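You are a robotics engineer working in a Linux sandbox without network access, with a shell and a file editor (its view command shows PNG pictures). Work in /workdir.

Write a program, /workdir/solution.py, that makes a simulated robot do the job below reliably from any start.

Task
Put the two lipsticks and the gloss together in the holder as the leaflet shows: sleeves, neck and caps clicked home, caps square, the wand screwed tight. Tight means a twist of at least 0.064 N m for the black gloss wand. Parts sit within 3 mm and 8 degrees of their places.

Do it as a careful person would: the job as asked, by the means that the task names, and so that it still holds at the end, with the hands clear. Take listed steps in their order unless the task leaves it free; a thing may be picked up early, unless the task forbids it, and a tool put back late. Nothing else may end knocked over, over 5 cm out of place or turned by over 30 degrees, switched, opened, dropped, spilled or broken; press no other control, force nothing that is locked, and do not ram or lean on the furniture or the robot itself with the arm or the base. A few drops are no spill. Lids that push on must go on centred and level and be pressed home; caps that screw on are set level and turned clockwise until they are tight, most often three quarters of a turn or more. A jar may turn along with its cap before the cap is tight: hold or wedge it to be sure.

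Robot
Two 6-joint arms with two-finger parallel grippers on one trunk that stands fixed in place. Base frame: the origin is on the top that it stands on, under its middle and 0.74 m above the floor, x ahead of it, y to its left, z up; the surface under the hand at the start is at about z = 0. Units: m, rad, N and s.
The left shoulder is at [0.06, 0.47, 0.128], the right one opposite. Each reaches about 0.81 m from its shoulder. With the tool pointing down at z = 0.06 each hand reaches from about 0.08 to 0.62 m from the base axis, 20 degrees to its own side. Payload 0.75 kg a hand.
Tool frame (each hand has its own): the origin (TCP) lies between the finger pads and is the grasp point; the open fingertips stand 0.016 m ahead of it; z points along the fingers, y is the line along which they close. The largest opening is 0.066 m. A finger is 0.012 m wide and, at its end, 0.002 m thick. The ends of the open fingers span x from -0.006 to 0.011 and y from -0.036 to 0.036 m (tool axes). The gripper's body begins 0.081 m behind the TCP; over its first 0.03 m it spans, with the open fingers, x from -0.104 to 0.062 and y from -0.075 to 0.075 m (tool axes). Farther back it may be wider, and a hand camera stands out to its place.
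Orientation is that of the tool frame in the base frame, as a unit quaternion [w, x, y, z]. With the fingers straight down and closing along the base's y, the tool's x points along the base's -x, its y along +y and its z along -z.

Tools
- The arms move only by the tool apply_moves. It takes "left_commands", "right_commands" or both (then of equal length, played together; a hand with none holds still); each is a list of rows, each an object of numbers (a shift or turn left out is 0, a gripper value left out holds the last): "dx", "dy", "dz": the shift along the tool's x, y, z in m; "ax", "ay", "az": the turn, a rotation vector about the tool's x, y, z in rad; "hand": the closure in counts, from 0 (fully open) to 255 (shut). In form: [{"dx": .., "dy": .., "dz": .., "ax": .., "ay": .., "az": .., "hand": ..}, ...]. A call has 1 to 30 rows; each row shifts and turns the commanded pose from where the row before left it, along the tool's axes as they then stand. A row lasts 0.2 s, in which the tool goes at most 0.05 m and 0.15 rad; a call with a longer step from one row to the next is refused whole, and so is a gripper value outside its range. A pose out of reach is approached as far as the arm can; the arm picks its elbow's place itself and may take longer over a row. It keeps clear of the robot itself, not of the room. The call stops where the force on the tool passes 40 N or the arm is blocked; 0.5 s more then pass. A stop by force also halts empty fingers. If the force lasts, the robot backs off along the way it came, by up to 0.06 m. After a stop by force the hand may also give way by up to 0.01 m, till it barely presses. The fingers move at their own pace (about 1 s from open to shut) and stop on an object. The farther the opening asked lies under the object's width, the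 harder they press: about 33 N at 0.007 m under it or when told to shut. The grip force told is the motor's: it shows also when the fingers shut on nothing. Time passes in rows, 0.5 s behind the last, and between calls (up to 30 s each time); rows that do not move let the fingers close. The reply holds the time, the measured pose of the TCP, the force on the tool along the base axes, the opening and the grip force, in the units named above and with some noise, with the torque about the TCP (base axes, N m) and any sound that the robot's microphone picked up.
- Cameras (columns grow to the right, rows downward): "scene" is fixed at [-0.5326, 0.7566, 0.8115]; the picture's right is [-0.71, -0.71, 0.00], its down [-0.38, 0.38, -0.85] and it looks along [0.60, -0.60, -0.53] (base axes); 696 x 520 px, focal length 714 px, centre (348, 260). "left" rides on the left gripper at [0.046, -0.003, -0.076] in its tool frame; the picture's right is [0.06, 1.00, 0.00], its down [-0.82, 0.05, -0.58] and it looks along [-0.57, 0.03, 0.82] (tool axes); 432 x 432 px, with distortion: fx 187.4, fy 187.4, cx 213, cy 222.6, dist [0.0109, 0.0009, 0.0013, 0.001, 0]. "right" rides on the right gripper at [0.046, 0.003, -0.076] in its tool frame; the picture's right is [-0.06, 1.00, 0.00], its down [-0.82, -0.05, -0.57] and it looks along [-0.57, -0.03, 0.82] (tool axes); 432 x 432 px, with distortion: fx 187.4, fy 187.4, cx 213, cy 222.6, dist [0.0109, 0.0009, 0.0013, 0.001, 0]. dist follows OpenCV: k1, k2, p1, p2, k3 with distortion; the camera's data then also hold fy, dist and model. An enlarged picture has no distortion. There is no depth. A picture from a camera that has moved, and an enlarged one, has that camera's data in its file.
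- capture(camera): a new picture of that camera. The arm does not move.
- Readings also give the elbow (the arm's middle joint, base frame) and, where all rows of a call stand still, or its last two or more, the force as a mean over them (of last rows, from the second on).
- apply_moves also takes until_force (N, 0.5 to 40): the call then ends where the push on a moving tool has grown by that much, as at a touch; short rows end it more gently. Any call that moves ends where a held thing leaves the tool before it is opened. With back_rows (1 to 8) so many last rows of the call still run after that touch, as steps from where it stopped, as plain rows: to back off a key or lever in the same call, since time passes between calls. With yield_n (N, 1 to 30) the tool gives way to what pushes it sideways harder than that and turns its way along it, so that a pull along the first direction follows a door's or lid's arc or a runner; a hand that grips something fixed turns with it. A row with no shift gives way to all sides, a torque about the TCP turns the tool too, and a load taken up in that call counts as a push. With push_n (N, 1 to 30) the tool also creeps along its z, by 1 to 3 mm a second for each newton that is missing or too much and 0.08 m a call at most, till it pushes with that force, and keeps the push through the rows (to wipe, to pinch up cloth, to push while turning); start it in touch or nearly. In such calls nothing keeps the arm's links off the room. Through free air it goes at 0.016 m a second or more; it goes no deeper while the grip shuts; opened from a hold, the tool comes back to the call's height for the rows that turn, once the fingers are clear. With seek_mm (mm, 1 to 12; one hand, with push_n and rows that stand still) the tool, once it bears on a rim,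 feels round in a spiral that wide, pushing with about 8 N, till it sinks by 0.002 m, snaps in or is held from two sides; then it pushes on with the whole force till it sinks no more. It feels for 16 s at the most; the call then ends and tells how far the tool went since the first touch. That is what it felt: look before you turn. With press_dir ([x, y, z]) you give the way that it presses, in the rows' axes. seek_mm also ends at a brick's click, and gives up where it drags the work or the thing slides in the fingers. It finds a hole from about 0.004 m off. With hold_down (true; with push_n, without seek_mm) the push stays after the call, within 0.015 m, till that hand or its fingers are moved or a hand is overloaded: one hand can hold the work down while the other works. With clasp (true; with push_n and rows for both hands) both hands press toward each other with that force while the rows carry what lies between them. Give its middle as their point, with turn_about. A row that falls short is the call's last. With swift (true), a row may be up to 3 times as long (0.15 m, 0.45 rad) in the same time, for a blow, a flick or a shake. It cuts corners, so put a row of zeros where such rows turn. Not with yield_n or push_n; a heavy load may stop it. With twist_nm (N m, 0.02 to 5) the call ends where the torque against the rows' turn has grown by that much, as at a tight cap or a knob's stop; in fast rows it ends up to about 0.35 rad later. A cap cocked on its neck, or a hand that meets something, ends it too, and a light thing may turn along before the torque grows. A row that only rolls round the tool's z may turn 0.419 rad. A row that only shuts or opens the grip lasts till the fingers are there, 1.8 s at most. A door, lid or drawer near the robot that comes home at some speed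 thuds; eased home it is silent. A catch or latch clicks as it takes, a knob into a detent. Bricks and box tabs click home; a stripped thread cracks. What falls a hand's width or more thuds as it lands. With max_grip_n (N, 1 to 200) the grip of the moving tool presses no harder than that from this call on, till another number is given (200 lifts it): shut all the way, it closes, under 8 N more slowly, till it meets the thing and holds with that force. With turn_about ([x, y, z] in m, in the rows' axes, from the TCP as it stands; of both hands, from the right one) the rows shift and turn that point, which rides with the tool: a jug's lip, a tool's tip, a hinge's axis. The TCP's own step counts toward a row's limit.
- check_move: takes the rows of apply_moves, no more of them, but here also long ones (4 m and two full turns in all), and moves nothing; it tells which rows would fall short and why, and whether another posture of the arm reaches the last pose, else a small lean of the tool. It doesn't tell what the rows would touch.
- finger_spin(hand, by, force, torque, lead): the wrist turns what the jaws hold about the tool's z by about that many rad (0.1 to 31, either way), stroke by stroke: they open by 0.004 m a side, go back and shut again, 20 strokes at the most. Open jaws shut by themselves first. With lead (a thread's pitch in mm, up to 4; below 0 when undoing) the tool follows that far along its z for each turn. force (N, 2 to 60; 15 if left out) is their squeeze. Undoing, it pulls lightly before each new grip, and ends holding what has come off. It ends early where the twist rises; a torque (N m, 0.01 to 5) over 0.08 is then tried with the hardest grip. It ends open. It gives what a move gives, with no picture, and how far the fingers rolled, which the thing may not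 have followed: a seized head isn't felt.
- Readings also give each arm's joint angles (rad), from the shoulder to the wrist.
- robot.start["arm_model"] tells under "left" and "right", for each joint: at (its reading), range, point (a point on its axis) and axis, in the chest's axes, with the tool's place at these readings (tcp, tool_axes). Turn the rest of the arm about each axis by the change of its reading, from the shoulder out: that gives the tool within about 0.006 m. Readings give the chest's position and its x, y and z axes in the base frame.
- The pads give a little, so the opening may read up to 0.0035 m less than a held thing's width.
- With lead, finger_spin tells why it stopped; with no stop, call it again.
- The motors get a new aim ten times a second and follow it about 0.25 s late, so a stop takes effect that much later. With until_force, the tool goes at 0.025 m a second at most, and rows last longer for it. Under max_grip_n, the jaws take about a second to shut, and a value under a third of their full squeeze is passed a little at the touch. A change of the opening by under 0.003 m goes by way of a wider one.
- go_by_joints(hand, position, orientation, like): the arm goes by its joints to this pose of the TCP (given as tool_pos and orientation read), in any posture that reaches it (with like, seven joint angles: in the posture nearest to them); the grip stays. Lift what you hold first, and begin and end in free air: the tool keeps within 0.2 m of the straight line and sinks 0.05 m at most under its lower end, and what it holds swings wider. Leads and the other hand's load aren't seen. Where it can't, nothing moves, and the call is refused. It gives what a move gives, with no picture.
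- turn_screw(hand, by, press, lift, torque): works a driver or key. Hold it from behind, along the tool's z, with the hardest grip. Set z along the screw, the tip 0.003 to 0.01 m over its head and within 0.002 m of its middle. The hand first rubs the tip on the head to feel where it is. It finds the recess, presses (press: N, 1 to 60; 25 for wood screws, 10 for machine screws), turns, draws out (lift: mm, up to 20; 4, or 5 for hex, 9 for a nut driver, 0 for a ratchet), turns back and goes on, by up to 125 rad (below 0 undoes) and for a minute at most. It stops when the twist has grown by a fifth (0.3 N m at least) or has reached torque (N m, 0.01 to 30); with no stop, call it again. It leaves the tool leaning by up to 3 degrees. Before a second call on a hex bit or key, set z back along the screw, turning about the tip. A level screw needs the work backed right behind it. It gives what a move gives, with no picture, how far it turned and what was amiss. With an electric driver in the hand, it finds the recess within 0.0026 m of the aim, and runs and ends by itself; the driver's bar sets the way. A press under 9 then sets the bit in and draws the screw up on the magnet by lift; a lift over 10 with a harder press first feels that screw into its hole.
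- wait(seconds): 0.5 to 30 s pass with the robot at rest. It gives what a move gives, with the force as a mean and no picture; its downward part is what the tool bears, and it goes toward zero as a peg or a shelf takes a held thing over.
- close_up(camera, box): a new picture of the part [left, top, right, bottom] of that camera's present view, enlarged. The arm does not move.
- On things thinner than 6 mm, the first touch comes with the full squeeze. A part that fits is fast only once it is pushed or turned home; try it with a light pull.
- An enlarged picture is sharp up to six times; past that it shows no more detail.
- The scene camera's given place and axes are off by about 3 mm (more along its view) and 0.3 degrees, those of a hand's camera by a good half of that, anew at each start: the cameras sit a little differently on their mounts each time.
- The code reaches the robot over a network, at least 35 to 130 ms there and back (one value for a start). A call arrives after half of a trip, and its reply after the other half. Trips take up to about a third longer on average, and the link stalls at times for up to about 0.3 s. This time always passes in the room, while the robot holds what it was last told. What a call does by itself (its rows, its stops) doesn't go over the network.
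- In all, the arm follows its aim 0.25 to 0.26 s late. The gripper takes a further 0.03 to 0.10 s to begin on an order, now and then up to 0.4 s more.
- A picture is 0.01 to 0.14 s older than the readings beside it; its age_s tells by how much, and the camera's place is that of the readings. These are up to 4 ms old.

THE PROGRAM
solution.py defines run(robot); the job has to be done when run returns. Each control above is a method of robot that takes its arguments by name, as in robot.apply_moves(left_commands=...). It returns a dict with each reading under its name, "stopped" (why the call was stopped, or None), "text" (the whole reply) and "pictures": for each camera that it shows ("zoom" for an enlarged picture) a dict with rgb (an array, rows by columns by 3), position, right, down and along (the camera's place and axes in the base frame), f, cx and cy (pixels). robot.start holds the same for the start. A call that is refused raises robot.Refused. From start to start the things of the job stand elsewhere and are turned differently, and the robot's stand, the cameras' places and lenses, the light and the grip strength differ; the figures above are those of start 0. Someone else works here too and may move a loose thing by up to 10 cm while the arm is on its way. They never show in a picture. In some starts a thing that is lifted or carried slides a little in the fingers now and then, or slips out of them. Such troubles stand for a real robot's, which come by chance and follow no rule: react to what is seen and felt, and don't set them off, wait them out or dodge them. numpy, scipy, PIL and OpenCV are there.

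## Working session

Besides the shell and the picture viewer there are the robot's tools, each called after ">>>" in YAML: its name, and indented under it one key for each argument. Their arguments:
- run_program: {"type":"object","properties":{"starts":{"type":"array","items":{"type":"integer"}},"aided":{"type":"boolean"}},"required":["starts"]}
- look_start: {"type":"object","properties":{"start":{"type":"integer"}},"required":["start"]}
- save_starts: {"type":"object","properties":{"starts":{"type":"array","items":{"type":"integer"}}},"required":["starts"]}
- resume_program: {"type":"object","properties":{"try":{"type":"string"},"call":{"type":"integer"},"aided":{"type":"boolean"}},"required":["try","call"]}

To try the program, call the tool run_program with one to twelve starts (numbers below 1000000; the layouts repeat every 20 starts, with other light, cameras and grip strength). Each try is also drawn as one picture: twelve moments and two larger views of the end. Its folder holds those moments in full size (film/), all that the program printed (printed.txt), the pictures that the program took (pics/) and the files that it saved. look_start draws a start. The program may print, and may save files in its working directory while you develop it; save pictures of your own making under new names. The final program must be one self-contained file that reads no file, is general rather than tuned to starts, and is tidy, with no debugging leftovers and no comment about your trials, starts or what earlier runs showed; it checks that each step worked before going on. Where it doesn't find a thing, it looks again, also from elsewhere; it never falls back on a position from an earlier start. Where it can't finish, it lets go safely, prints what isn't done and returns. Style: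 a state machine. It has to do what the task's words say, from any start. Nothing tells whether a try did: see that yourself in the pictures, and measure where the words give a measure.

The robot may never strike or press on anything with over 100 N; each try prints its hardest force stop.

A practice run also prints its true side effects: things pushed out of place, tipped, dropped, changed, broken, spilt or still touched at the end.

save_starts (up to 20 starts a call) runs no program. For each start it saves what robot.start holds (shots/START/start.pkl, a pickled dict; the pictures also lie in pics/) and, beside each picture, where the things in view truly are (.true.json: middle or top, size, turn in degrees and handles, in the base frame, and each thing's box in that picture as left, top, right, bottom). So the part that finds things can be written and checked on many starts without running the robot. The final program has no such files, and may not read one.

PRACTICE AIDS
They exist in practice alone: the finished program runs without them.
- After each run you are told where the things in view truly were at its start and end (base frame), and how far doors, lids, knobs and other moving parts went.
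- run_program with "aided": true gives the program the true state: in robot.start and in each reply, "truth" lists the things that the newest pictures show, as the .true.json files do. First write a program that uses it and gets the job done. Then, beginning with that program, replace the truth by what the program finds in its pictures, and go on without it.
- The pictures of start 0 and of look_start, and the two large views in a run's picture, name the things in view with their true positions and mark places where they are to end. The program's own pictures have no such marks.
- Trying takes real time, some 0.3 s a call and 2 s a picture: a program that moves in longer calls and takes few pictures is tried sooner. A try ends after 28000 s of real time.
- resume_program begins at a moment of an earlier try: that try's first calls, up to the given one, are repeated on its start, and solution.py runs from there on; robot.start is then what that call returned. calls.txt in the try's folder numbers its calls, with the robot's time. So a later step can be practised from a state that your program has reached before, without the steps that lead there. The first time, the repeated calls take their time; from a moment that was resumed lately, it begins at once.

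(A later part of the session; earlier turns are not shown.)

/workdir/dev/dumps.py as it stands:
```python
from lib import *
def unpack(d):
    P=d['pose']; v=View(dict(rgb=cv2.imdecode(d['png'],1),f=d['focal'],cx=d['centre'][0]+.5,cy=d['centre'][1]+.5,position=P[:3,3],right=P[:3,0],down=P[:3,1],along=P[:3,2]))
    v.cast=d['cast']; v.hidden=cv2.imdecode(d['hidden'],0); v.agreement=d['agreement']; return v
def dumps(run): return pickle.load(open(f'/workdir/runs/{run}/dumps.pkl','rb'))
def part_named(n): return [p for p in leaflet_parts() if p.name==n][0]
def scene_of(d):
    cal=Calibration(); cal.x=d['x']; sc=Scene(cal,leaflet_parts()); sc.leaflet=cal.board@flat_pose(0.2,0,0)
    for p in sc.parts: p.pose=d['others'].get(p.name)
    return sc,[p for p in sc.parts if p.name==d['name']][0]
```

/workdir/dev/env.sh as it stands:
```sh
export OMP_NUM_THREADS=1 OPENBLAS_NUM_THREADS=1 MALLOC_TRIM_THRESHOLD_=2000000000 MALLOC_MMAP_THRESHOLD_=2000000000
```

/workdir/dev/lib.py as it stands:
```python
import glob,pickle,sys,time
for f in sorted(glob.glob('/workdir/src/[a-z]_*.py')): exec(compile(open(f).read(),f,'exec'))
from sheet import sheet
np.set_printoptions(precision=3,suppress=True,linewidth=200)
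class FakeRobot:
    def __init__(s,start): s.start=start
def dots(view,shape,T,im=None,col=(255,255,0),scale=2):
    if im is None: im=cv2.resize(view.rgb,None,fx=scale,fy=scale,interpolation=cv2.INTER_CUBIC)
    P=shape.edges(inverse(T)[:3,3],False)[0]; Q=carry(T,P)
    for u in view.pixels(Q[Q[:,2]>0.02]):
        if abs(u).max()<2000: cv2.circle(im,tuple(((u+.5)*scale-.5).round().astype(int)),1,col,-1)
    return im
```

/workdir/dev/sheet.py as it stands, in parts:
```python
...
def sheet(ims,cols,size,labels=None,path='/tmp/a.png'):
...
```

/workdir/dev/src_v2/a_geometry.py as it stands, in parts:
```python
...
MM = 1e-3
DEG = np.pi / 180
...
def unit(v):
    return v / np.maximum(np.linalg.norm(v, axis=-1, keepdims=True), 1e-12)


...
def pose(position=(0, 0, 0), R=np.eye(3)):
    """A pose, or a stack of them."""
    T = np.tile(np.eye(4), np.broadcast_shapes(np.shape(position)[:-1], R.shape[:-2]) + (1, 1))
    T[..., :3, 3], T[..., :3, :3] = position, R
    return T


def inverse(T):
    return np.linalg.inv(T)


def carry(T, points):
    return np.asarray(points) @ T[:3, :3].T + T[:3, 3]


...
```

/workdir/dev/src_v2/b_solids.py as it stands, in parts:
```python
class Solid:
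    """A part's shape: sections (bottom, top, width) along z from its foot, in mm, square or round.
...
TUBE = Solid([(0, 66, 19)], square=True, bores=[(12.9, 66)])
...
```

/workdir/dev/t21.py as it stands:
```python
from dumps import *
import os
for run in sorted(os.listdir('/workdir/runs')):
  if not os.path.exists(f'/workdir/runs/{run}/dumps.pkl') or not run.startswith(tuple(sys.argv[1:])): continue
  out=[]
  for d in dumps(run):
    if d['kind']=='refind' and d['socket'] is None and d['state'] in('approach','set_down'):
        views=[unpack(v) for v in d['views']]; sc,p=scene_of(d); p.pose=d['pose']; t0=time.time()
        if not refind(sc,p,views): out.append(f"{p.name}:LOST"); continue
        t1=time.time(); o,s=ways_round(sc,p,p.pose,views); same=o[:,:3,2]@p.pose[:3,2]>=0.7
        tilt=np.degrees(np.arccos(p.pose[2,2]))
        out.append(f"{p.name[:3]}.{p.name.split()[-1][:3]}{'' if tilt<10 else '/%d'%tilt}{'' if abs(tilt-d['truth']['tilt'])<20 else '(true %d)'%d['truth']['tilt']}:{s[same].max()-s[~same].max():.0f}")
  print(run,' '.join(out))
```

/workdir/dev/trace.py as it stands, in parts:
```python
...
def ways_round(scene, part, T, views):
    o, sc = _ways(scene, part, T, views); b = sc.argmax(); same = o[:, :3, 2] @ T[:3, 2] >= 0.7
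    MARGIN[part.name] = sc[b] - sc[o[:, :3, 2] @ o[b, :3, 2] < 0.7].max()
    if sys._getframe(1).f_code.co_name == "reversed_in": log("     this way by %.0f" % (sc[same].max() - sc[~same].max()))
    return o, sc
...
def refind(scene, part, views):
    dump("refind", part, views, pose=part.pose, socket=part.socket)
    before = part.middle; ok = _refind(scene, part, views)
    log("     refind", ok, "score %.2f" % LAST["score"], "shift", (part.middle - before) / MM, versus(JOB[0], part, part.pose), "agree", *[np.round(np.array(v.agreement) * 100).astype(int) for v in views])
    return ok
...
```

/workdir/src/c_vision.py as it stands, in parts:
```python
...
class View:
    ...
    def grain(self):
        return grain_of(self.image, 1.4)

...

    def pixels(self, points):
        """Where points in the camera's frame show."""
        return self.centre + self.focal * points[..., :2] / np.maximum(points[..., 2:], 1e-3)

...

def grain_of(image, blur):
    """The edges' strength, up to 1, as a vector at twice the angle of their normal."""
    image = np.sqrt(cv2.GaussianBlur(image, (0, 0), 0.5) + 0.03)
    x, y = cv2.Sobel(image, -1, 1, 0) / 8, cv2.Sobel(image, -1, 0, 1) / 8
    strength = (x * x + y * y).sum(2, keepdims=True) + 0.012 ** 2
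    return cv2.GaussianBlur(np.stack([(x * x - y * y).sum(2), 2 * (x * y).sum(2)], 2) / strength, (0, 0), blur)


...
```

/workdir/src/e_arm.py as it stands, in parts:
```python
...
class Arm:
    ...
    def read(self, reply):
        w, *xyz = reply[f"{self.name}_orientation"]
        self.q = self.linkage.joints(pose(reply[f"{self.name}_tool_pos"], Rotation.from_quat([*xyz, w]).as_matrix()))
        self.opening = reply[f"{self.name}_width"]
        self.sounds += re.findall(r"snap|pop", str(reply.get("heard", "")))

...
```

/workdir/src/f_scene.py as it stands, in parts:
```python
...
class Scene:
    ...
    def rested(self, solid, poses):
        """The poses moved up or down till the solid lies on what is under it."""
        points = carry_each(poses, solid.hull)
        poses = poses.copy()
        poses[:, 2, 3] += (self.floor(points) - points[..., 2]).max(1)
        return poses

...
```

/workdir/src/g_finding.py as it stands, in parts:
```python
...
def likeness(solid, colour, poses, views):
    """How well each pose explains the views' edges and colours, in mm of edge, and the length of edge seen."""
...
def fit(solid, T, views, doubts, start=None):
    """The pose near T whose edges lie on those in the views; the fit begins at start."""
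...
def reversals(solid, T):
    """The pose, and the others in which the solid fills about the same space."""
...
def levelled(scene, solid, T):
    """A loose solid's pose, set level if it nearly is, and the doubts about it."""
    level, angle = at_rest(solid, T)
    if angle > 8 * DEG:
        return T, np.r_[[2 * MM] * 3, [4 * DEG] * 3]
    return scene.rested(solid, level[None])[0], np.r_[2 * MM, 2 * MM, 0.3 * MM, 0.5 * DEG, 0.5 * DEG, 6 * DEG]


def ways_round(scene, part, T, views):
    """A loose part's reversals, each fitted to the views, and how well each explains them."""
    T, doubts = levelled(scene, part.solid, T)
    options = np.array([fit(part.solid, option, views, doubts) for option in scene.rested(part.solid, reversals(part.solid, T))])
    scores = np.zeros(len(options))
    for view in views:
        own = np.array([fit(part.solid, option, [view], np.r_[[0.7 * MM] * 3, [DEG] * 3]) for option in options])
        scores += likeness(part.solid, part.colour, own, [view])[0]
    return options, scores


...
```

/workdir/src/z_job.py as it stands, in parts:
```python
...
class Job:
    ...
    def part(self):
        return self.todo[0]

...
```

```bash
cd /workdir/dev && . ./env.sh && python3 - <<'EOF'
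from dumps import *
ims=[];lab=[]
for d in dumps('026_start221'):
    if d['kind']=='refind' and d['name']=='gloss tube':
        print(d['call'],d['state'],d['arm'],d['pose'][:3,2].round(2),d['pose'][:3,3].round(3),d['truth']['centre'].round(3),d['truth']['yaw'])
        v=unpack(d['views'][0]); ims.append(dots(v,TUBE,d['pose'])); lab.append(f"{d['call']} {d['state']}")
sheet(ims[:12],4,300,lab[:12])
EOF
grep -n "stopped\|Interrupted\|pick" ../runs/026_start221/trace.txt | tail -22 | cut -c1-220
```

```text
120 inspect right [-0.98 -0.19  0.  ] [ 0.161 -0.275  0.01 ] [ 0.129 -0.281  0.01 ] 12.0
125 approach right [-0.98 -0.2  -0.  ] [ 0.161 -0.275  0.01 ] [ 0.129 -0.282  0.01 ] 12.0
134 approach right [-0.98 -0.2   0.  ] [ 0.162 -0.275  0.009] [ 0.129 -0.282  0.01 ] 12.0
143 approach right [-0.98 -0.2   0.  ] [ 0.162 -0.276  0.009] [ 0.129 -0.282  0.01 ] 12.0
202 inspect right [-0.98 -0.19  0.  ] [ 0.161 -0.275  0.01 ] [ 0.129 -0.282  0.01 ] 12.0
206 approach right [-0.98 -0.2   0.  ] [ 0.162 -0.276  0.009] [ 0.129 -0.282  0.01 ] 12.0
215 approach right [-0.98 -0.2   0.  ] [ 0.163 -0.275  0.009] [ 0.129 -0.282  0.01 ] 12.0
224 approach right [-0.98 -0.21 -0.  ] [ 0.162 -0.275  0.01 ] [ 0.129 -0.282  0.01 ] 12.0
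282 inspect right [-0.98 -0.19  0.  ] [ 0.161 -0.276  0.01 ] [ 0.129 -0.282  0.01 ] 12.0
288 approach right [-0.98 -0.19 -0.01] [ 0.16  -0.276  0.01 ] [ 0.129 -0.282  0.01 ] 12.0
297 approach right [-0.98 -0.2   0.  ] [ 0.162 -0.276  0.009] [ 0.129 -0.282  0.01 ] 12.0
306 approach right [-0.98 -0.2   0.  ] [ 0.163 -0.276  0.009] [ 0.129 -0.282  0.01 ] 12.0
365 inspect right [-0.98 -0.19  0.  ] [ 0.161 -0.275  0.01 ] [ 0.129 -0.282  0.01 ] 12.0
369 approach right [-0.98 -0.2   0.  ] [ 0.163 -0.276  0.009] [ 0.129 -0.282  0.01 ] 12.0
28:     pick right c0.0 pad [ 382.6 -124.2   26.1] hd 40 tilt 0 roll -0 op 34
52:   #70 apply_moves stopped: stopped in row 5 (right hand): it sank and bears again, or is held from two sides; the commanded pose is now the measured one heard: None
59:     pick right c0.0 pad [365.7 -76.2  26.1] hd 85 tilt -0 roll -0 op 34
81:   #97 apply_moves stopped: stopped in row 5 (right hand): it sank and bears again, or is held from two sides; the commanded pose is now the measured one heard: None
96:   #111 apply_moves stopped: stopped in row 5 (right hand): it sank and bears again, or is held from two sides; the commanded pose is now the measured one heard: None
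108:     pick right c1.8 pad [ 117.1 -283.5   10.3] hd 11 tilt 55 roll 0 op 31
120:     pick right c1.8 pad [ 118.3 -284.7   10.2] hd 12 tilt 55 roll 0 op 31
132:     pick right c1.8 pad [ 118.4 -284.7   10.1] hd 12 tilt 55 roll 0 op 31
172:     pick right c1.8 pad [ 118.  -284.9   10.5] hd 12 tilt 55 roll -0 op 31
184:     pick right c1.8 pad [ 118.7 -284.5   10.3] hd 12 tilt 55 roll 0 op 31
196:     pick right c2.2 pad [ 129.5 -282.3   10.3] hd 12 tilt 55 roll 0 op 31
236:     pick right c2.1 pad [ 128.1 -282.4   10.5] hd 11 tilt 55 roll 0 op 31
248:     pick right c1.8 pad [ 118.4 -284.7   10.3] hd 12 tilt 55 roll 0 op 31
260:     pick right c1.8 pad [ 118.6 -284.7   10.2] hd 12 tilt 55 roll 0 op 31
300:     pick right c1.8 pad [ 118.5 -284.9   10.4] hd 12 tilt 55 roll 0 op 31
```

View /tmp/a.png

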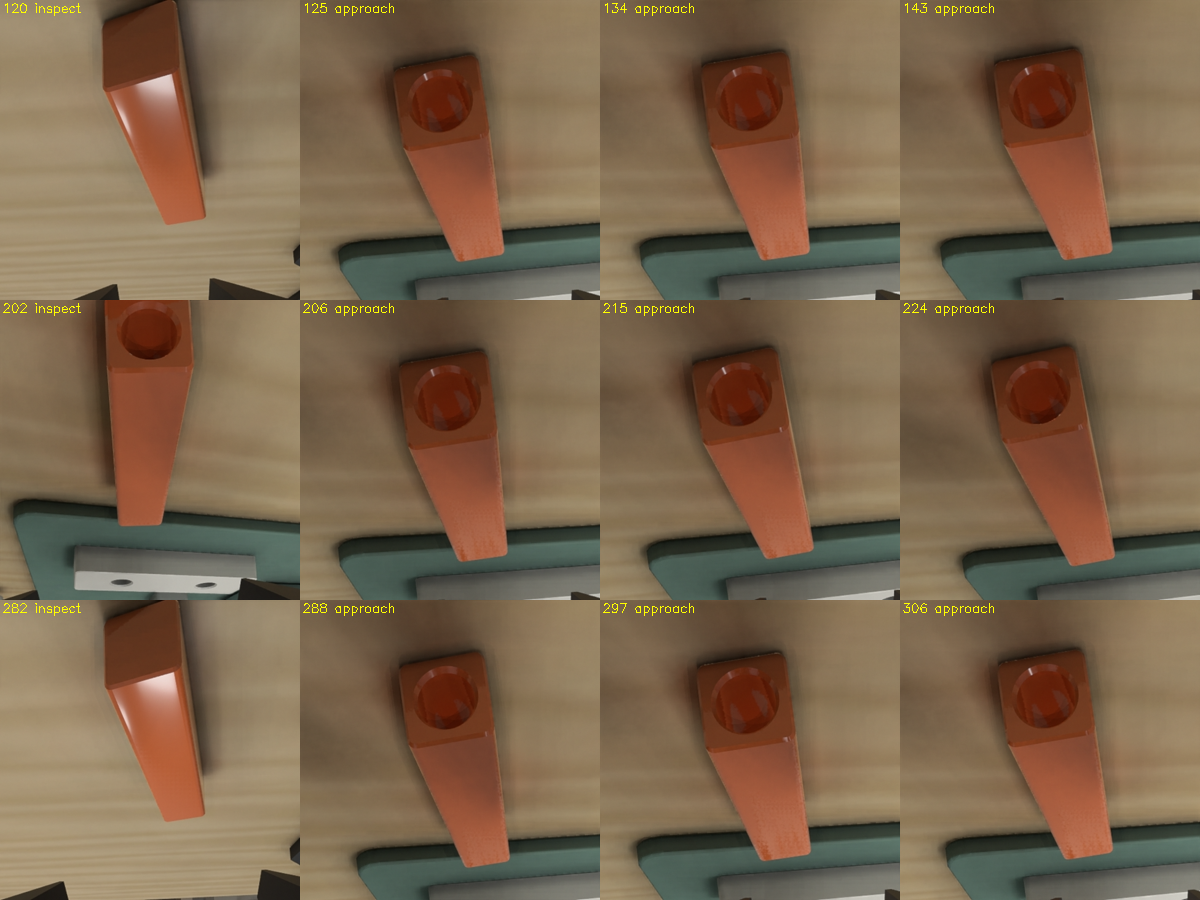

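```bash
cd /workdir/dev && . ./env.sh && cat > t22.py <<'EOF'
from dumps import *
import os
R={}
spec={'tube':lambda w:Solid([(0,66,19)],square=True,bores=[(w,66)]),'case':lambda w:Solid([(0,24,22)],square=True,bores=[(w,24)]),'sleeve':lambda w:Solid([(0,48,15.7)],bores=[(w,48)])}
W={'tube':np.arange(11,16,.5),'case':np.arange(15,20,.5),'sleeve':np.arange(11,15.5,.5)}
S={k:[spec[k](w) for w in W[k]] for k in spec}
for run in sorted(os.listdir('/workdir/runs')):
  if not os.path.exists(f'/workdir/runs/{run}/dumps.pkl') or not run.startswith('026'): continue
  for d in dumps(run):
    k=d['name'].split()[-1]
    if d['kind']=='refind' and d['socket'] is None and k in spec and d['truth']['tilt']<170:
        views=[unpack(v) for v in d['views']]; sc,p=scene_of(d); p.pose=d['pose']
        if not refind(sc,p,views): continue
        eye=carry(inverse(p.pose),views[0].pose[:3,3])
        if eye[2]<p.solid.length+0.02: continue
        T=fit(p.solid,p.pose,views,np.r_[[0.7*MM]*3,[DEG]*3]); F=reversals(p.solid,T)[1]
        R.setdefault((k,d['truth']['tilt']>45),[]).append([np.subtract(*likeness(s,p.colour,np.array([T,F]),views)[0]) for s in S[k]])
for k,r in R.items(): print(k,len(r),W[k[0]],'\n  mean',np.mean(r,0).round(),'\n  min ',np.min(r,0).round())
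EOF
python3 t22.py
```

```text
('case', False) 12 [15.  15.5 16.  16.5 17.  17.5 18.  18.5 19.  19.5] 
  mean [ -1.  21.  47.  55.  44.  34.  30.  17.  -3. -18.] 
  min  [-14.   7.  37.  34.  23.  12.   5.  -4. -26. -31.]
('tube', False) 4 [11.  11.5 12.  12.5 13.  13.5 14.  14.5 15.  15.5] 
  mean [  0.  11.  23.  30.  32.  32.  29.  16.  -3. -19.] 
  min  [-16.  -6.   9.  23.  27.  23.  15.   3.  -8. -27.]
('sleeve', False) 9 [11.  11.5 12.  12.5 13.  13.5 14.  14.5 15. ] 
  mean [-12.  -4.   6.  16.  26.  35.  42.  46.  48.] 
  min  [-23. -21. -16.  -9.  -1.  12.  27.  31.  23.]
('tube', True) 13 [11.  11.5 12.  12.5 13.  13.5 14.  14.5 15.  15.5] 
  mean [ -6.  -2.   4.   9.   8.  -1. -10. -12.  -8.  -6.] 
  min  [-17. -25. -31. -26. -13.  -6. -16. -17. -16. -13.]
('case', True) 2 [15.  15.5 16.  16.5 17.  17.5 18.  18.5 19.  19.5] 
  mean [3. 4. 5. 6. 6. 7. 7. 6. 5. 5.] 
  min  [-25. -27. -27. -27. -29. -29. -29. -29. -28. -28.]
('sleeve', True) 2 [11.  11.5 12.  12.5 13.  13.5 14.  14.5 15. ] 
  mean [-6. -6. -6. -1.  6. 11. 12. 15. 18.] 
  min  [-14. -19. -21. -16.  -4.  11.   2.  -2.  -1.]
```

```bash
cd /workdir/dev && . ./env.sh && python3 - <<'EOF'
from dumps import *
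ims=[];lab=[]
for run in ('026_start221','026_start223','026_start227'):
  for d in dumps(run):
    if d['kind']=='refind' and d['truth']['tilt']>45 and d['name'] in('gloss tube','petal case') and (run!='026_start221' or d['call'] in(125,215,202)):
        views=[unpack(v) for v in d['views']]; sc,p=scene_of(d); p.pose=d['pose']; v=views[0]
        refind(sc,p,views); o,s=ways_round(sc,p,p.pose,views)
        T=fit(p.solid,o[0],views,np.r_[[0.7*MM]*3,[DEG]*3])
        ims.append(dots(v,p.solid,inverse(v.pose)@T)); lab.append(f"{d['call']} {d['state']} {s.round()}")
        g=np.linalg.norm(v.grain,axis=2); ims.append(dots(v,p.solid,inverse(v.pose)@T,cv2.resize(np.dstack([g*255]*3).astype(np.uint8),None,fx=2,fy=2),col=(255,0,0))); lab.append('')
print(len(ims)); sheet(ims[:12],4,400,lab[:12])
EOF
```

```text
42
```

View /tmp/a.png

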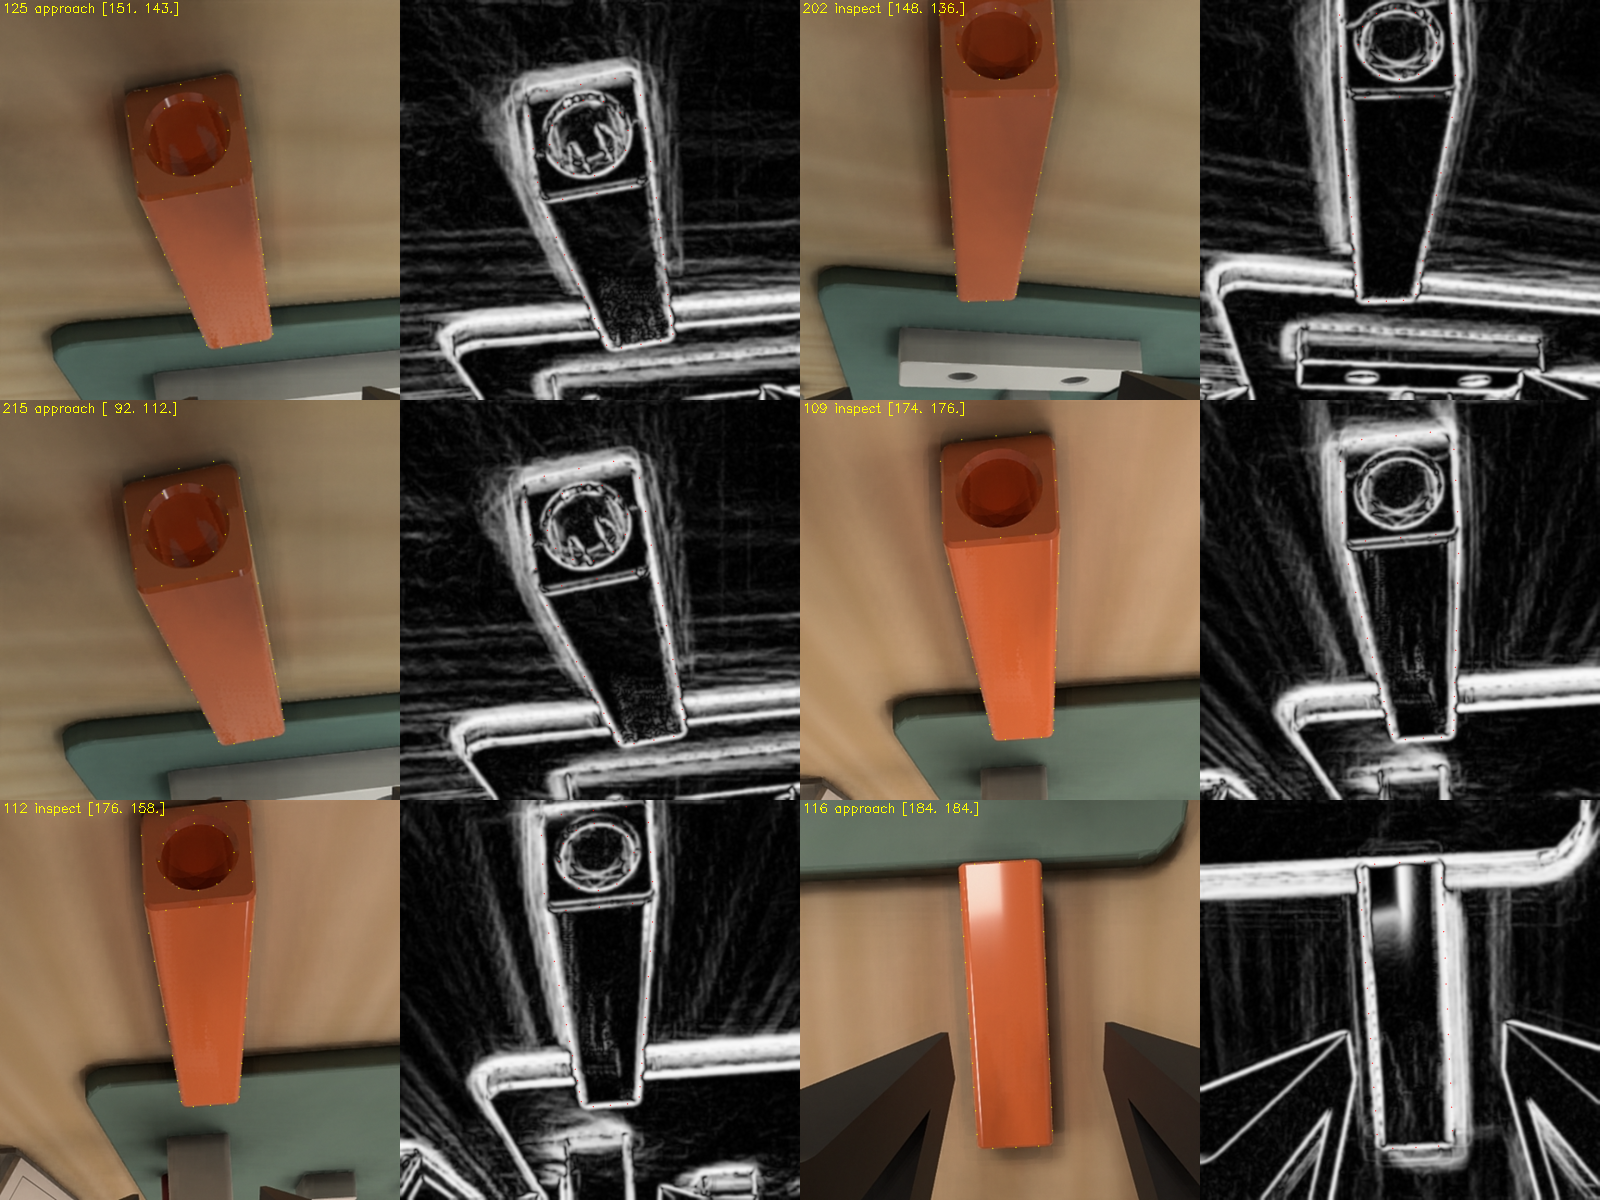

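```bash
cd /workdir/dev && . ./env.sh && cat > t23.py <<'EOF'
from dumps import *
import os
def coarse(view,point,pixel):
    scale=min(1,np.linalg.norm(view.pose[:3,3]-point)/view.focal/pixel)
    v=copy.copy(view); v.__dict__.pop('grain',None)
    v.image=cv2.resize(view.image,None,fx=scale,fy=scale,interpolation=cv2.INTER_AREA); v.hidden=cv2.resize(view.hidden,None,fx=scale,fy=scale,interpolation=cv2.INTER_NEAREST)
    v.focal=view.focal*scale; v.centre=(view.centre+.5)*scale-.5; v.size=np.array(v.hidden.shape[::-1]); v.tints={}
    return v
def margin(sc,p,view,pixel,share):
    T,doubts=levelled(sc,p.solid,p.pose)
    options=np.array([fit(p.solid,o,[view],doubts) for o in sc.rested(p.solid,reversals(p.solid,T))])
    own=np.array([fit(p.solid,o,[view],np.r_[[0.7*MM]*3,[DEG]*3]) for o in options])
    v=coarse(view,p.middle,pixel); flips=reversals(p.solid,np.eye(4))
    if share: s=likeness(p.solid,p.colour,((own@inverse(flips))[:,None]@flips).reshape(-1,4,4),[v])[0].reshape(len(own),-1).max(0)
    else: s=likeness(p.solid,p.colour,own,[v])[0]
    same=options[:,:3,2]@p.pose[:3,2]>=0.7
    return s[same].max()-s[~same].max()
for run in sorted(os.listdir('/workdir/runs')):
  if not os.path.exists(f'/workdir/runs/{run}/dumps.pkl') or not run.startswith(tuple(sys.argv[1:])): continue
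  for d in dumps(run):
    if d['kind']=='refind' and d['socket'] is None and (d['truth']['tilt']>45 or 'bullet' in d['name'] or 'neck' in d['name'] or 'tube' in d['name']):
        views=[unpack(v) for v in d['views']]; sc,p=scene_of(d); p.pose=d['pose']
        if not refind(sc,p,views): continue
        e=unit(carry(inverse(p.pose),views[0].pose[:3,3])-p.solid.middle)[2]
        print(run[-3:],d['call'],d['state'][:3],p.name.split()[-1],'%d/%d'%(np.degrees(np.arccos(p.pose[2,2])),d['truth']['tilt']),'eye %.1f'%e,*['%4.0f'%margin(sc,p,views[0],px*MM,sh) for px,sh in((.01,0),(.01,1),(.4,1),(.6,1),(.8,1))])
EOF
python3 t23.py 026
```

```text
220 106 app tube 0/0 eye 1.0    4    4   26   32   31
220 186 app bullet 90/90 eye -0.5   19   18   14   11   10
220 207 set bullet 90/90 eye -0.5   21   21   18   15   12
220 213 app bullet 89/90 eye 0.0   27   27   24   21   19
220 234 set bullet 0/0 eye 0.4   22   22   17   16   15
220 239 app bullet 0/0 eye 1.0    5    5    4    2    2
220 269 app bullet 0/0 eye 1.0    9    8    3    2    1
220 372 app neck 0/0 eye 0.9    5    5    3    4    3
221 120 ins tube 90/90 eye -0.8   16   19   17   15   14
221 125 app tube 89/90 eye 0.9    8    8   12   17   19
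221 134 app tube 89/90 eye 0.9   12   12   16   19   21
221 143 app tube 90/90 eye 0.9    3   11   15   18   20
221 202 ins tube 89/90 eye 0.8   13   13   16   21   25
221 206 app tube 89/90 eye 0.9   11   11   14   18   20
221 215 app tube 90/90 eye 0.8  -20  -20  -16   -3    6
221 224 app tube 89/90 eye 0.8    6    6   10   17   20
221 282 ins tube 90/90 eye -0.8    4   11   10    9    9
221 288 app tube 89/90 eye 0.8   11   11   15   18   20
221 297 app tube 89/90 eye 0.9    9    9   14   17   20
221 306 app tube 89/90 eye 0.9    7    7   12   17   20
221 365 ins tube 90/90 eye 0.8    4    4    6   10   15
221 369 app tube 89/90 eye 0.9   12   12   15   17   20
222 111 app tube 0/0 eye 1.0   33   33   44   42   38
222 199 app bullet 0/0 eye 0.9   14   15   13    9    6
222 228 app bullet 0/0 eye 0.9    5    5    3    1    1
222 334 app neck 0/0 eye 0.9   16   11    5    5    3
223 109 ins tube 89/90 eye -0.8   -2   -2   -7  -15  -21
223 112 ins tube 90/90 eye 0.8   18   18   23   28   31
223 116 app tube 90/90 eye 0.1   -0    0    0   -0   -0
223 136 set tube 0/0 eye 0.4   15   11   11   11   10
223 140 app tube 0/0 eye 1.0   36   34   44   39   35
223 229 app bullet 0/0 eye 1.0   -0    0   -1   -1   -1
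223 262 app bullet 89/90 eye 0.9    6    6    4    4    3
223 314 ins bullet 97/90 eye -0.8  -13   -8   -6   -3   -0
223 318 ins bullet 90/90 eye 0.8   23   22   16   12   10
223 322 app bullet 90/90 eye 0.9   10   13   11    8    6
223 418 app neck 0/0 eye 0.9   53   48   24   18   13
227 78 ins case 90/90 eye -0.8  -23  -22  -20  -17  -24
227 82 ins case 90/90 eye 0.7  -27  -28  -27  -25  -25
227 133 ins case 90/90 eye -0.8  -20  -12  -17  -22  -23
227 185 app case 89/90 eye 0.2   22   22   24   25   24
227 203 set case 0/180 eye 0.5  -24  -24  -16   -6    2
227 207 app case 0/180 eye 0.9  -35  -35  -52  -66  -73
232 51 app case 89/90 eye 0.3   40   40   40   35   33
232 137 app tube 0/0 eye 1.0   36   32   45   44   40
232 194 app sleeve 89/90 eye 0.7   10   10   20   20   21
232 203 app sleeve 89/90 eye 0.7   11   10   16   19   19
232 260 app bullet 0/0 eye 0.9   10    8    4    4    2
232 288 app bullet 0/0 eye 0.9    4    5    3    2    2
232 385 app neck 0/0 eye 0.9   15   15    6    3    3
```

```bash
cd /workdir && python3 - <<'EOF'
p='/workdir/src/c_vision.py'; s=open(p).read()
s=s.replace('''    def pixels(self, points):
        """Where points in the camera's frame show."""''','''    def reduced(self, point, pixel):
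        """The same view, with pixels of at least that size at a point."""
        scale = min(1, np.linalg.norm(self.pose[:3, 3] - point) / self.focal / pixel)
        view = copy.copy(self)
        view.image, view.hidden = (cv2.resize(layer, None, fx=scale, fy=scale, interpolation=cv2.INTER_AREA)
                                   for layer in (self.image, self.hidden))
        view.focal, view.centre, view.size = self.focal * scale, (self.centre + 0.5) * scale - 0.5, self.size * scale
        view.grain, view.tints = grain_of(view.image), {}
        return view

    def pixels(self, points):
        """Where points in the camera's frame show."""''')
s=s.replace("return grain_of(self.image, 1.4)","return grain_of(self.image)").replace("def grain_of(image, blur):","def grain_of(image, blur=1.4):")
open(p,'w').write(s)
p='/workdir/src/g_finding.py'; s=open(p).read()
s=s.replace("scores += likeness(part.solid, part.colour, own, [view])[0]","scores += likeness(part.solid, part.colour, own, [view.reduced(T[:3, 3], 0.55 * MM)])[0]")
open(p,'w').write(s)
EOF
cd dev && . ./env.sh && python3 t21.py 026 && cd .. && ./mk.sh dev/trace.py
```

```text
026_start220 gar.cas:58 pet.cas:53 glo.tub:29 gol.sle:37 sil.sle:38 gar.bul/90:17 gar.bul/90:15 gar.bul/89:22 gar.bul:16 gar.bul:2 pet.bul:3 gar.cap:32 pet.cap:34 wip.nec:1
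026_start221 gar.cas:58 pet.cas:56 glo.tub/89:13 glo.tub/89:16 glo.tub/90:9 glo.tub/89:15 glo.tub/90:-14 glo.tub/89:14 glo.tub/89:15 glo.tub/89:15 glo.tub/89:14 glo.tub/89:16
026_start222 gar.cas:63 pet.cas:56 glo.tub:43 gol.sle:49 sil.sle:40 gar.bul:17 pet.bul:4 gar.cap:32 pet.cap:32 wip.nec:3
026_start223 gar.cas/33:50 pet.cas:47 glo.tub/90:-0 glo.tub:9 glo.tub:42 gol.sle:46 sil.sle:44 gar.bul:-1 pet.bul/89:1 pet.bul/90:11 gar.cap:30 pet.cap:29 wip.nec:22
026_start227 gar.cas:55 pet.cas/89:25 pet.cas(true 180):-9 pet.cas(true 180):-60
026_start232 gar.cas/89:38 gar.cas:45 gar.cas:49 pet.cas:54 glo.tub:48 gol.sle:41 sil.sle/89:21 sil.sle/89:17 sil.sle:25 sil.sle:37 gar.bul:5 pet.bul:2 gar.cap:32 pet.cap:38 wip.nec:5
2159 solution.py
```

>>> run_program:
  starts: [221,227,220,226]
  aided: true

```text
start 221: the simulator could not run this start; take another

start 227: the simulator could not run this start; take another

start 220: the simulator could not run this start; take another

start 226: the simulator could not run this start; take another
```

```bash
cd /workdir && python3 -c "
import time; t=time.time(); import solution; print('import ok', time.time()-t)"; ls runs | tail -5; df -h /workdir /tmp | cat; free -m; du -sh runs; ps aux --sort=-rss | head -5
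```

```text
import ok 3.715975046157837
033_start222
034_start220
034_start221
034_start226
034_start227
Filesystem      Size  Used Avail Use% Mounted on
/dev/vda        252G  3.7G   78G   5% /
/dev/vda        252G  3.7G   78G   5% /
               total        used        free      shared  buff/cache   available
Mem:            3991         394        3465          13         356        3597
Swap:              0           0           0
1.7G	runs
USER       PID %CPU %MEM    VSZ   RSS TTY      STAT START   TIME COMMAND
root         1  0.5  0.3  68284 13532 ?        S<Ll 16:43   1:39 /process_api --firecracker-init --addr 0.0.0.0:2024 --max-ws-buffer-size 32768 --block-local-connections --log-vsock-port 5002 --control-vsock-port 5001 --listen-vsock-port 2024 --tcp-readiness-only --auth-required
agent     6105  0.0  0.1   7112  4232 ?        R    22:05   0:00 ps aux --sort=-rss
agent      567  0.0  0.0   6036  3524 ?        Ss   16:45   0:01 bash /dev/fd/3
```

>>> run_program:
  starts: [241]
  aided: true

```text
start 241: the program ran to its end; ended at 1051 s after 725 calls; force stops 0; side effects: none; picture: runs/035_start241/film.png
truly, at the start (base frame, m): garnet lipstick case middle [0.384, -0.122, 0.02], turned 41.0 degrees; garnet lipstick bullet middle [0.398, 0.02, 0.026], turned 17.0 degrees; petal lipstick case middle [0.367, -0.074, 0.02], turned 85.0 degrees; petal lipstick bullet middle [0.131, -0.061, 0.018], turned 179.0 degrees; coral gloss tube middle [0.131, -0.28, 0.01], turned 12.0 degrees; gold twist sleeve middle [0.242, 0.225, 0.024], turned -130.0 degrees; garnet lipstick cap middle [0.439, 0.064, 0.026], turned 46.0 degrees; silver twist sleeve middle [0.145, -0.123, 0.008], turned -90.0 degrees; petal lipstick cap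 middle [0.221, 0.018, 0.034], turned -160.0 degrees; white wiper neck middle [0.321, -0.368, 0.011], turned 6.0 degrees; black gloss wand middle [0.38, -0.275, 0.06], turned 90.0 degrees; steel lipstick holder middle [0.29, -0.06, 0.019], turned -90.0 degrees; green work board middle [0.3, -0.06, 0.035], turned -90.0 degrees; lip set leaflet middle [0.565, -0.06, 0.133], turned -90.0 degrees; white wash cloth middle [0.255, -0.492, 0.019]
truly, at the end (base frame, m): garnet lipstick case middle [0.29, -0.002, 0.03], turned 90.0 degrees; garnet lipstick bullet middle [0.29, -0.002, 0.07], turned 69.0 degrees; petal lipstick case middle [0.291, -0.059, 0.03], turned 90.0 degrees; coral gloss tube middle [0.29, -0.118, 0.051], turned -1.0 degrees; gold twist sleeve middle [0.29, -0.002, 0.048], turned -137.0 degrees; garnet lipstick cap middle [0.29, -0.002, 0.068], turned 90.0 degrees; petal lipstick cap middle [0.291, -0.059, 0.068], turned 180.0 degrees; white wiper neck middle [0.29, -0.118, 0.087], turned 165.0 degrees; black gloss wand middle [0.29, -0.118, 0.082], turned -127.0 degrees; white wash cloth middle [0.255, -0.492, 0.019]; lilac tray middle [0.39, -0.755, 0.018], turned -90.0 degrees; white tray middle [0.075, -0.712, 0.018], turned -90.0 degrees
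Interrupted: a pose is out of reach
Interrupted: a pose is out of reach
The wiper neck has come out of the tube.
Not done: gloss wand.
```

```bash
cd /workdir && ls -la runs/034_start221; grep -v "^        " runs/035_start241/trace.txt | cut -c1-200 | grep -v "advance\|choose" | sed -n 1,400p | awk 'NR<15 || /tube|bullet|sleeve|wand|stop|stroke|seek|END|calls|recover|pick/' | tail -150
```

```text
total 132
drwxr-xr-x  4 agent agent   4096 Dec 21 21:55 .
drwxr-xr-x 73 agent agent   4096 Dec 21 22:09 ..
drwxr-xr-x  2 agent agent   4096 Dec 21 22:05 .link
drwxr-xr-x  2 agent agent   4096 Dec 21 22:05 pics
-rw-r--r--  1 agent agent      0 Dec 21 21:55 printed.txt
-rw-r--r--  1 agent agent 106919 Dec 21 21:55 solution.py
-rw-r--r--  1 agent agent   5983 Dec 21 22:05 trace.txt
[0 t0] orient garnet case
[3 t8] survey garnet case
     garnet case [ 382.6 -124.7   20. ] tilt 0 | true tilt 0 err [0.  0.1 0. ] yaw err -0 true 41.0 margin 192  
     petal case [365.7 -76.6  20.1] tilt 0 | true tilt 0 err [-0.1  0.1  0.1] yaw err -0 true -5.0 margin 133  
     gloss tube [ 128.9 -281.4    9.6] tilt 90 | true tilt 90 err [ 0.2 -0.  -0.4] margin 14 rival 
     gold sleeve [242.7 223.1  24.1] tilt 0 | true tilt 0 err [0.3 0.2 0.1] margin 136  
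     silver sleeve [ 143.4 -124.6    8. ] tilt 90 | true tilt 90 err [-0.1 -0.1  0. ] margin 34  
     garnet bullet [397.2  17.2  26.1] tilt 0 | true tilt 0 err [-0.1  0.   0.1] margin 60  
     petal bullet [130.3 -61.9  18.1] tilt 0 | true tilt 0 err [0.4 0.6 0.1] margin 38  
     garnet cap [438.4  60.9  25.6] tilt 0 | true tilt 0 err [-0.1 -0.1 -0.4] yaw err 1 true -44.0 margin 22  
     petal cap [220.3  16.2  33.6] tilt 0 | true tilt 0 err [ 0.   0.2 -0.4] yaw err 0 true 20.0 margin 47  
     wiper neck [ 318.5 -370.4   11.1] tilt 0 | true tilt 0 err [0.2 0.  0.1] margin 39  
     gloss wand [ 378.  -277.8   59.9] tilt 0 | true tilt 0 err [ 0.2 -0.1 -0.1] margin 0  socket
     leaflet [168.9   0.1   0. ] board [298.9 -62.3  -5.3 289.2 -62.2  -4.7] cpu 64
     pick right c0.0 pad [ 382.6 -124.7   26. ] hd 41 tilt 0 roll -0 op 34 cpu 1
   #72 apply_moves stopped: stopped in row 5 (right hand): it sank and bears again, or is held from two sides; the commanded pose is now the measured one heard: None
     seek -1 5 s [ 0.7  0.2 -1. ] ["right joints allow a turn about the tool's z of: [3.491, -2.443]", 'the right tool went since the first touch: [-0.0003, -0.0005, -0.0103]']
     pick right c0.0 pad [365.7 -76.6  26.1] hd 85 tilt 0 roll -0 op 34 cpu 1
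[109 t158] inspect gloss tube
     pick right c2.1 pad [ 128.9 -281.4   10.4] hd 11 tilt 55 roll 0 op 31 cpu 1
[112 t166] approach gloss tube
[115 t184] recover gloss tube
[118 t188] survey gloss tube
     gloss tube [ 128.9 -282.1    9.6] tilt 90 | true tilt 90 err [ 0.1 -0.1 -0.4] margin 15 rival 
     gold sleeve [242.9 222.5  24. ] tilt 0 | true tilt 0 err [0.2 0.2 0. ] margin 138  
     silver sleeve [ 143.4 -125.3    8.2] tilt 90 | true tilt 90 err [-0.3 -0.1  0.2] margin 31  
     garnet bullet [397.6  16.6  26. ] tilt 0 | true tilt 0 err [0.  0.1 0. ] margin 55  
     petal bullet [130.5 -63.   18.1] tilt 0 | true tilt 0 err [0.4 0.1 0.1] margin 28  
     gloss wand [ 378.3 -278.4   60.1] tilt 0 | true tilt 0 err [0.4 0.  0.1] margin 0  socket
[164 t247] inspect gloss tube
[171 t297] inspect gloss tube
     pick right c0.8 pad [ 117.2 -284.5   10. ] hd -169 tilt -35 roll -0 op 31 cpu 1
[175 t310] approach gloss tube
[179 t319] grasp gloss tube
[182 t323] recover gloss tube
[185 t327] survey gloss tube
     gloss tube [ 129.  -282.2    9.6] tilt 90 | true tilt 90 err [ 0.1 -0.  -0.4] margin 12 rival 
     gold sleeve [243.  222.4  24. ] tilt 0 | true tilt 0 err [0.3 0.2 0. ] margin 135  
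     silver sleeve [ 143.5 -125.4    8.2] tilt 90 | true tilt 90 err [-0.4 -0.2  0.2] margin 21 rival 
     garnet bullet [397.8  16.3  26. ] tilt 0 | true tilt 0 err [ 0.1 -0.1  0. ] margin 59  
     petal bullet [130.4 -63.2  18.1] tilt 0 | true tilt 0 err [ 0.3 -0.1  0.1] margin 25  
     gloss wand [ 378.4 -278.5   60.1] tilt 0 | true tilt 0 err [0.4 0.  0.1] margin 0  socket
[232 t391] inspect gloss tube
     pick right c0.8 pad [ 117.3 -284.6    8.8] hd -168 tilt -15 roll -0 op 31 cpu 2
[239 t441] approach gloss tube
[244 t454] grasp gloss tube
[247 t460] bring gloss tube
[251 t466] set_down gloss tube
     pick right c0.0 pad [ 294.7 -276.1   63. ] hd 15 tilt -0 roll -0 op 31 cpu 1
[261 t476] approach gloss tube
[266 t487] survey gloss tube
     gloss tube [ 298.5 -284.3   41.1] tilt 0 | true tilt 0 err [-0.4 -0.1  0.1] yaw err 1 true 29.0 margin 128  
     gold sleeve [243.1 222.3  24. ] tilt 0 | true tilt 0 err [0.2 0.2 0. ] margin 148  
     silver sleeve [ 143.5 -125.5    8.1] tilt 90 | true tilt 90 err [-0.4 -0.1  0.1] margin 27 rival 
     garnet bullet [397.8  16.2  26. ] tilt 0 | true tilt 0 err [0.1 0.  0. ] margin 62  
     petal bullet [130.5 -63.1  18.1] tilt 0 | true tilt 0 err [0.2 0.2 0.1] margin 36  
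     gloss wand [ 378.4 -278.8   60.1] tilt 0 | true tilt 0 err [ 0.4 -0.   0.1] margin 0  socket
     pick right c0.0 pad [ 298.5 -284.3   63.1] hd 30 tilt -0 roll -0 op 31 cpu 1
[312 t546] approach gloss tube
[319 t592] grasp gloss tube
[323 t597] bring gloss tube
[327 t601] insert gloss tube
   #335 apply_moves stopped: stopped in row 5 (right hand): it sank and bears again, or is held from two sides; the commanded pose is now the measured one heard: None
     seek -1 5 s [ 1.2  2.  -0. ] ["right joints allow a turn about the tool's z of: [3.491, -2.443]", 'the right tool went since the first touch: [-0.0011, 0.0, -0.0111]']
[335 t614] check gloss tube
     pick left c0.0 pad [243.1 222.3  41. ] hd -53 tilt 0 roll -0 op 28 cpu 1
[341 t617] approach gold sleeve
[347 t629] grasp gold sleeve
[352 t636] bring gold sleeve
[356 t640] insert gold sleeve
   #366 apply_moves stopped: None heard: snap
[366 t650] check gold sleeve
[372 t653] inspect silver sleeve
[377 t664] inspect silver sleeve
     pick right c2.3 pad [ 133.5 -125.8   11.2] hd -1 tilt 55 roll 10 op 28 cpu 1
[381 t677] approach silver sleeve
[385 t683] grasp silver sleeve
[391 t690] bring silver sleeve
[395 t696] insert silver sleeve
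   #406 apply_moves stopped: None heard: snap
[406 t707] check silver sleeve
     pick left c0.1 pad [397.8  16.2  33.5] hd -93 tilt 0 roll 0 op 24 cpu 1
[412 t710] approach garnet bullet
[418 t724] grasp garnet bullet
[426 t733] bring garnet bullet
[430 t737] insert garnet bullet
[440 t746] check garnet bullet
     pick right c0.0 pad [130.5 -63.1  25.6] hd 74 tilt -0 roll -0 op 24 cpu 1
[446 t750] approach petal bullet
[451 t764] grasp petal bullet
[457 t772] bring petal bullet
[461 t775] insert petal bullet
[470 t783] check petal bullet
     pick left c0.1 pad [439.1  59.6  40. ] hd -133 tilt -0 roll -0 op 34 cpu 2
   #509 apply_moves stopped: None heard: snap
     pick right c0.0 pad [220.7  15.4  48.1] hd 110 tilt -0 roll -0 op 34 cpu 1
   #548 apply_moves stopped: None heard: snap
     pick right c0.0 pad [ 318.6 -371.5   18.6] hd 26 tilt 0 roll 0 op 24 cpu 0
   #577 apply_moves stopped: None heard: snap
     pick right c0.0 pad [ 378.3 -278.7   89.1] hd 35 tilt 0 roll -0 op 31 cpu 0
[583 t900] approach gloss wand
[587 t904] grasp gloss wand
[605 t921] bring gloss wand
[609 t923] insert gloss wand
   #627 apply_moves stopped: None heard: pop
[627 t939] check gloss wand
     thread wand [0.6 0.8 0. ] t0 y114.0 neck [0.6 0.8 0. ] t0 y40.0 diff 74
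[633 t943] screw gloss wand
       stroke 1 {} True [0.7 1.1 0.5]
       stroke 2 {} True [ 0.7 -0.2 -0.3]
       stroke 3 {} True [ 1.4  0.3 -0.3]
       stroke 4 {} True [ 0.9 -0.1  0.1]
       stroke 5 {} True [1.4 0.3 0. ]
       stroke 6 {} True [ 0.  -0.1 -0.3]
       stroke 7 {} True [-0.2 -0.  -0.2]
       stroke 8 {} True [ 0.1 -0.2 -0.4]
       stroke 9 {} True [-0.3 -0.1 -1. ]
       stroke 10 {} True [-0.1 -0.8 -1.2]
       stroke 11 {} True [-0.2 -0.4 -1.5]
       stroke 12 {} True [-0.3 -0.6 -1.3]
       stroke 13 {'twist_nm': 0.066} True [-0.6 -1.  -1.5]
       stroke 14 {} True [-0.1 -0.3  0.9]
     thread wand [-0.4 -0.2  0. ] t0 y-127.0 neck [-0.4 -0.2  0. ] t0 y165.0 diff 68
[723 t1046] finish gloss wand
END garnet case [-0.3 -0.2 -0. ] 0 90.0
END petal case [ 0.7  0.8 -0. ] 0 90.0
END gloss tube [-0.4 -0.2 -0. ] 0 -1.0
END gold sleeve [-0.3 -0.2  0. ] 0 -137.0
END silver sleeve [0.7 0.8 0. ] 0 -16.0
END garnet bullet [-0.3 -0.2  0. ] 0 69.0
END petal bullet [-0.3  0.8  0. ] 0 164.0
END garnet cap [-0.3 -0.2  0.5] 0 90.0
END petal cap [0.7 0.8 0.5] 0 180.0
END wiper neck [-0.4 -0.2  0. ] 0 165.0
END gloss wand [-0.4 -0.2  0. ] 0 -127.0
calls 725 cpu 297.755045112
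```

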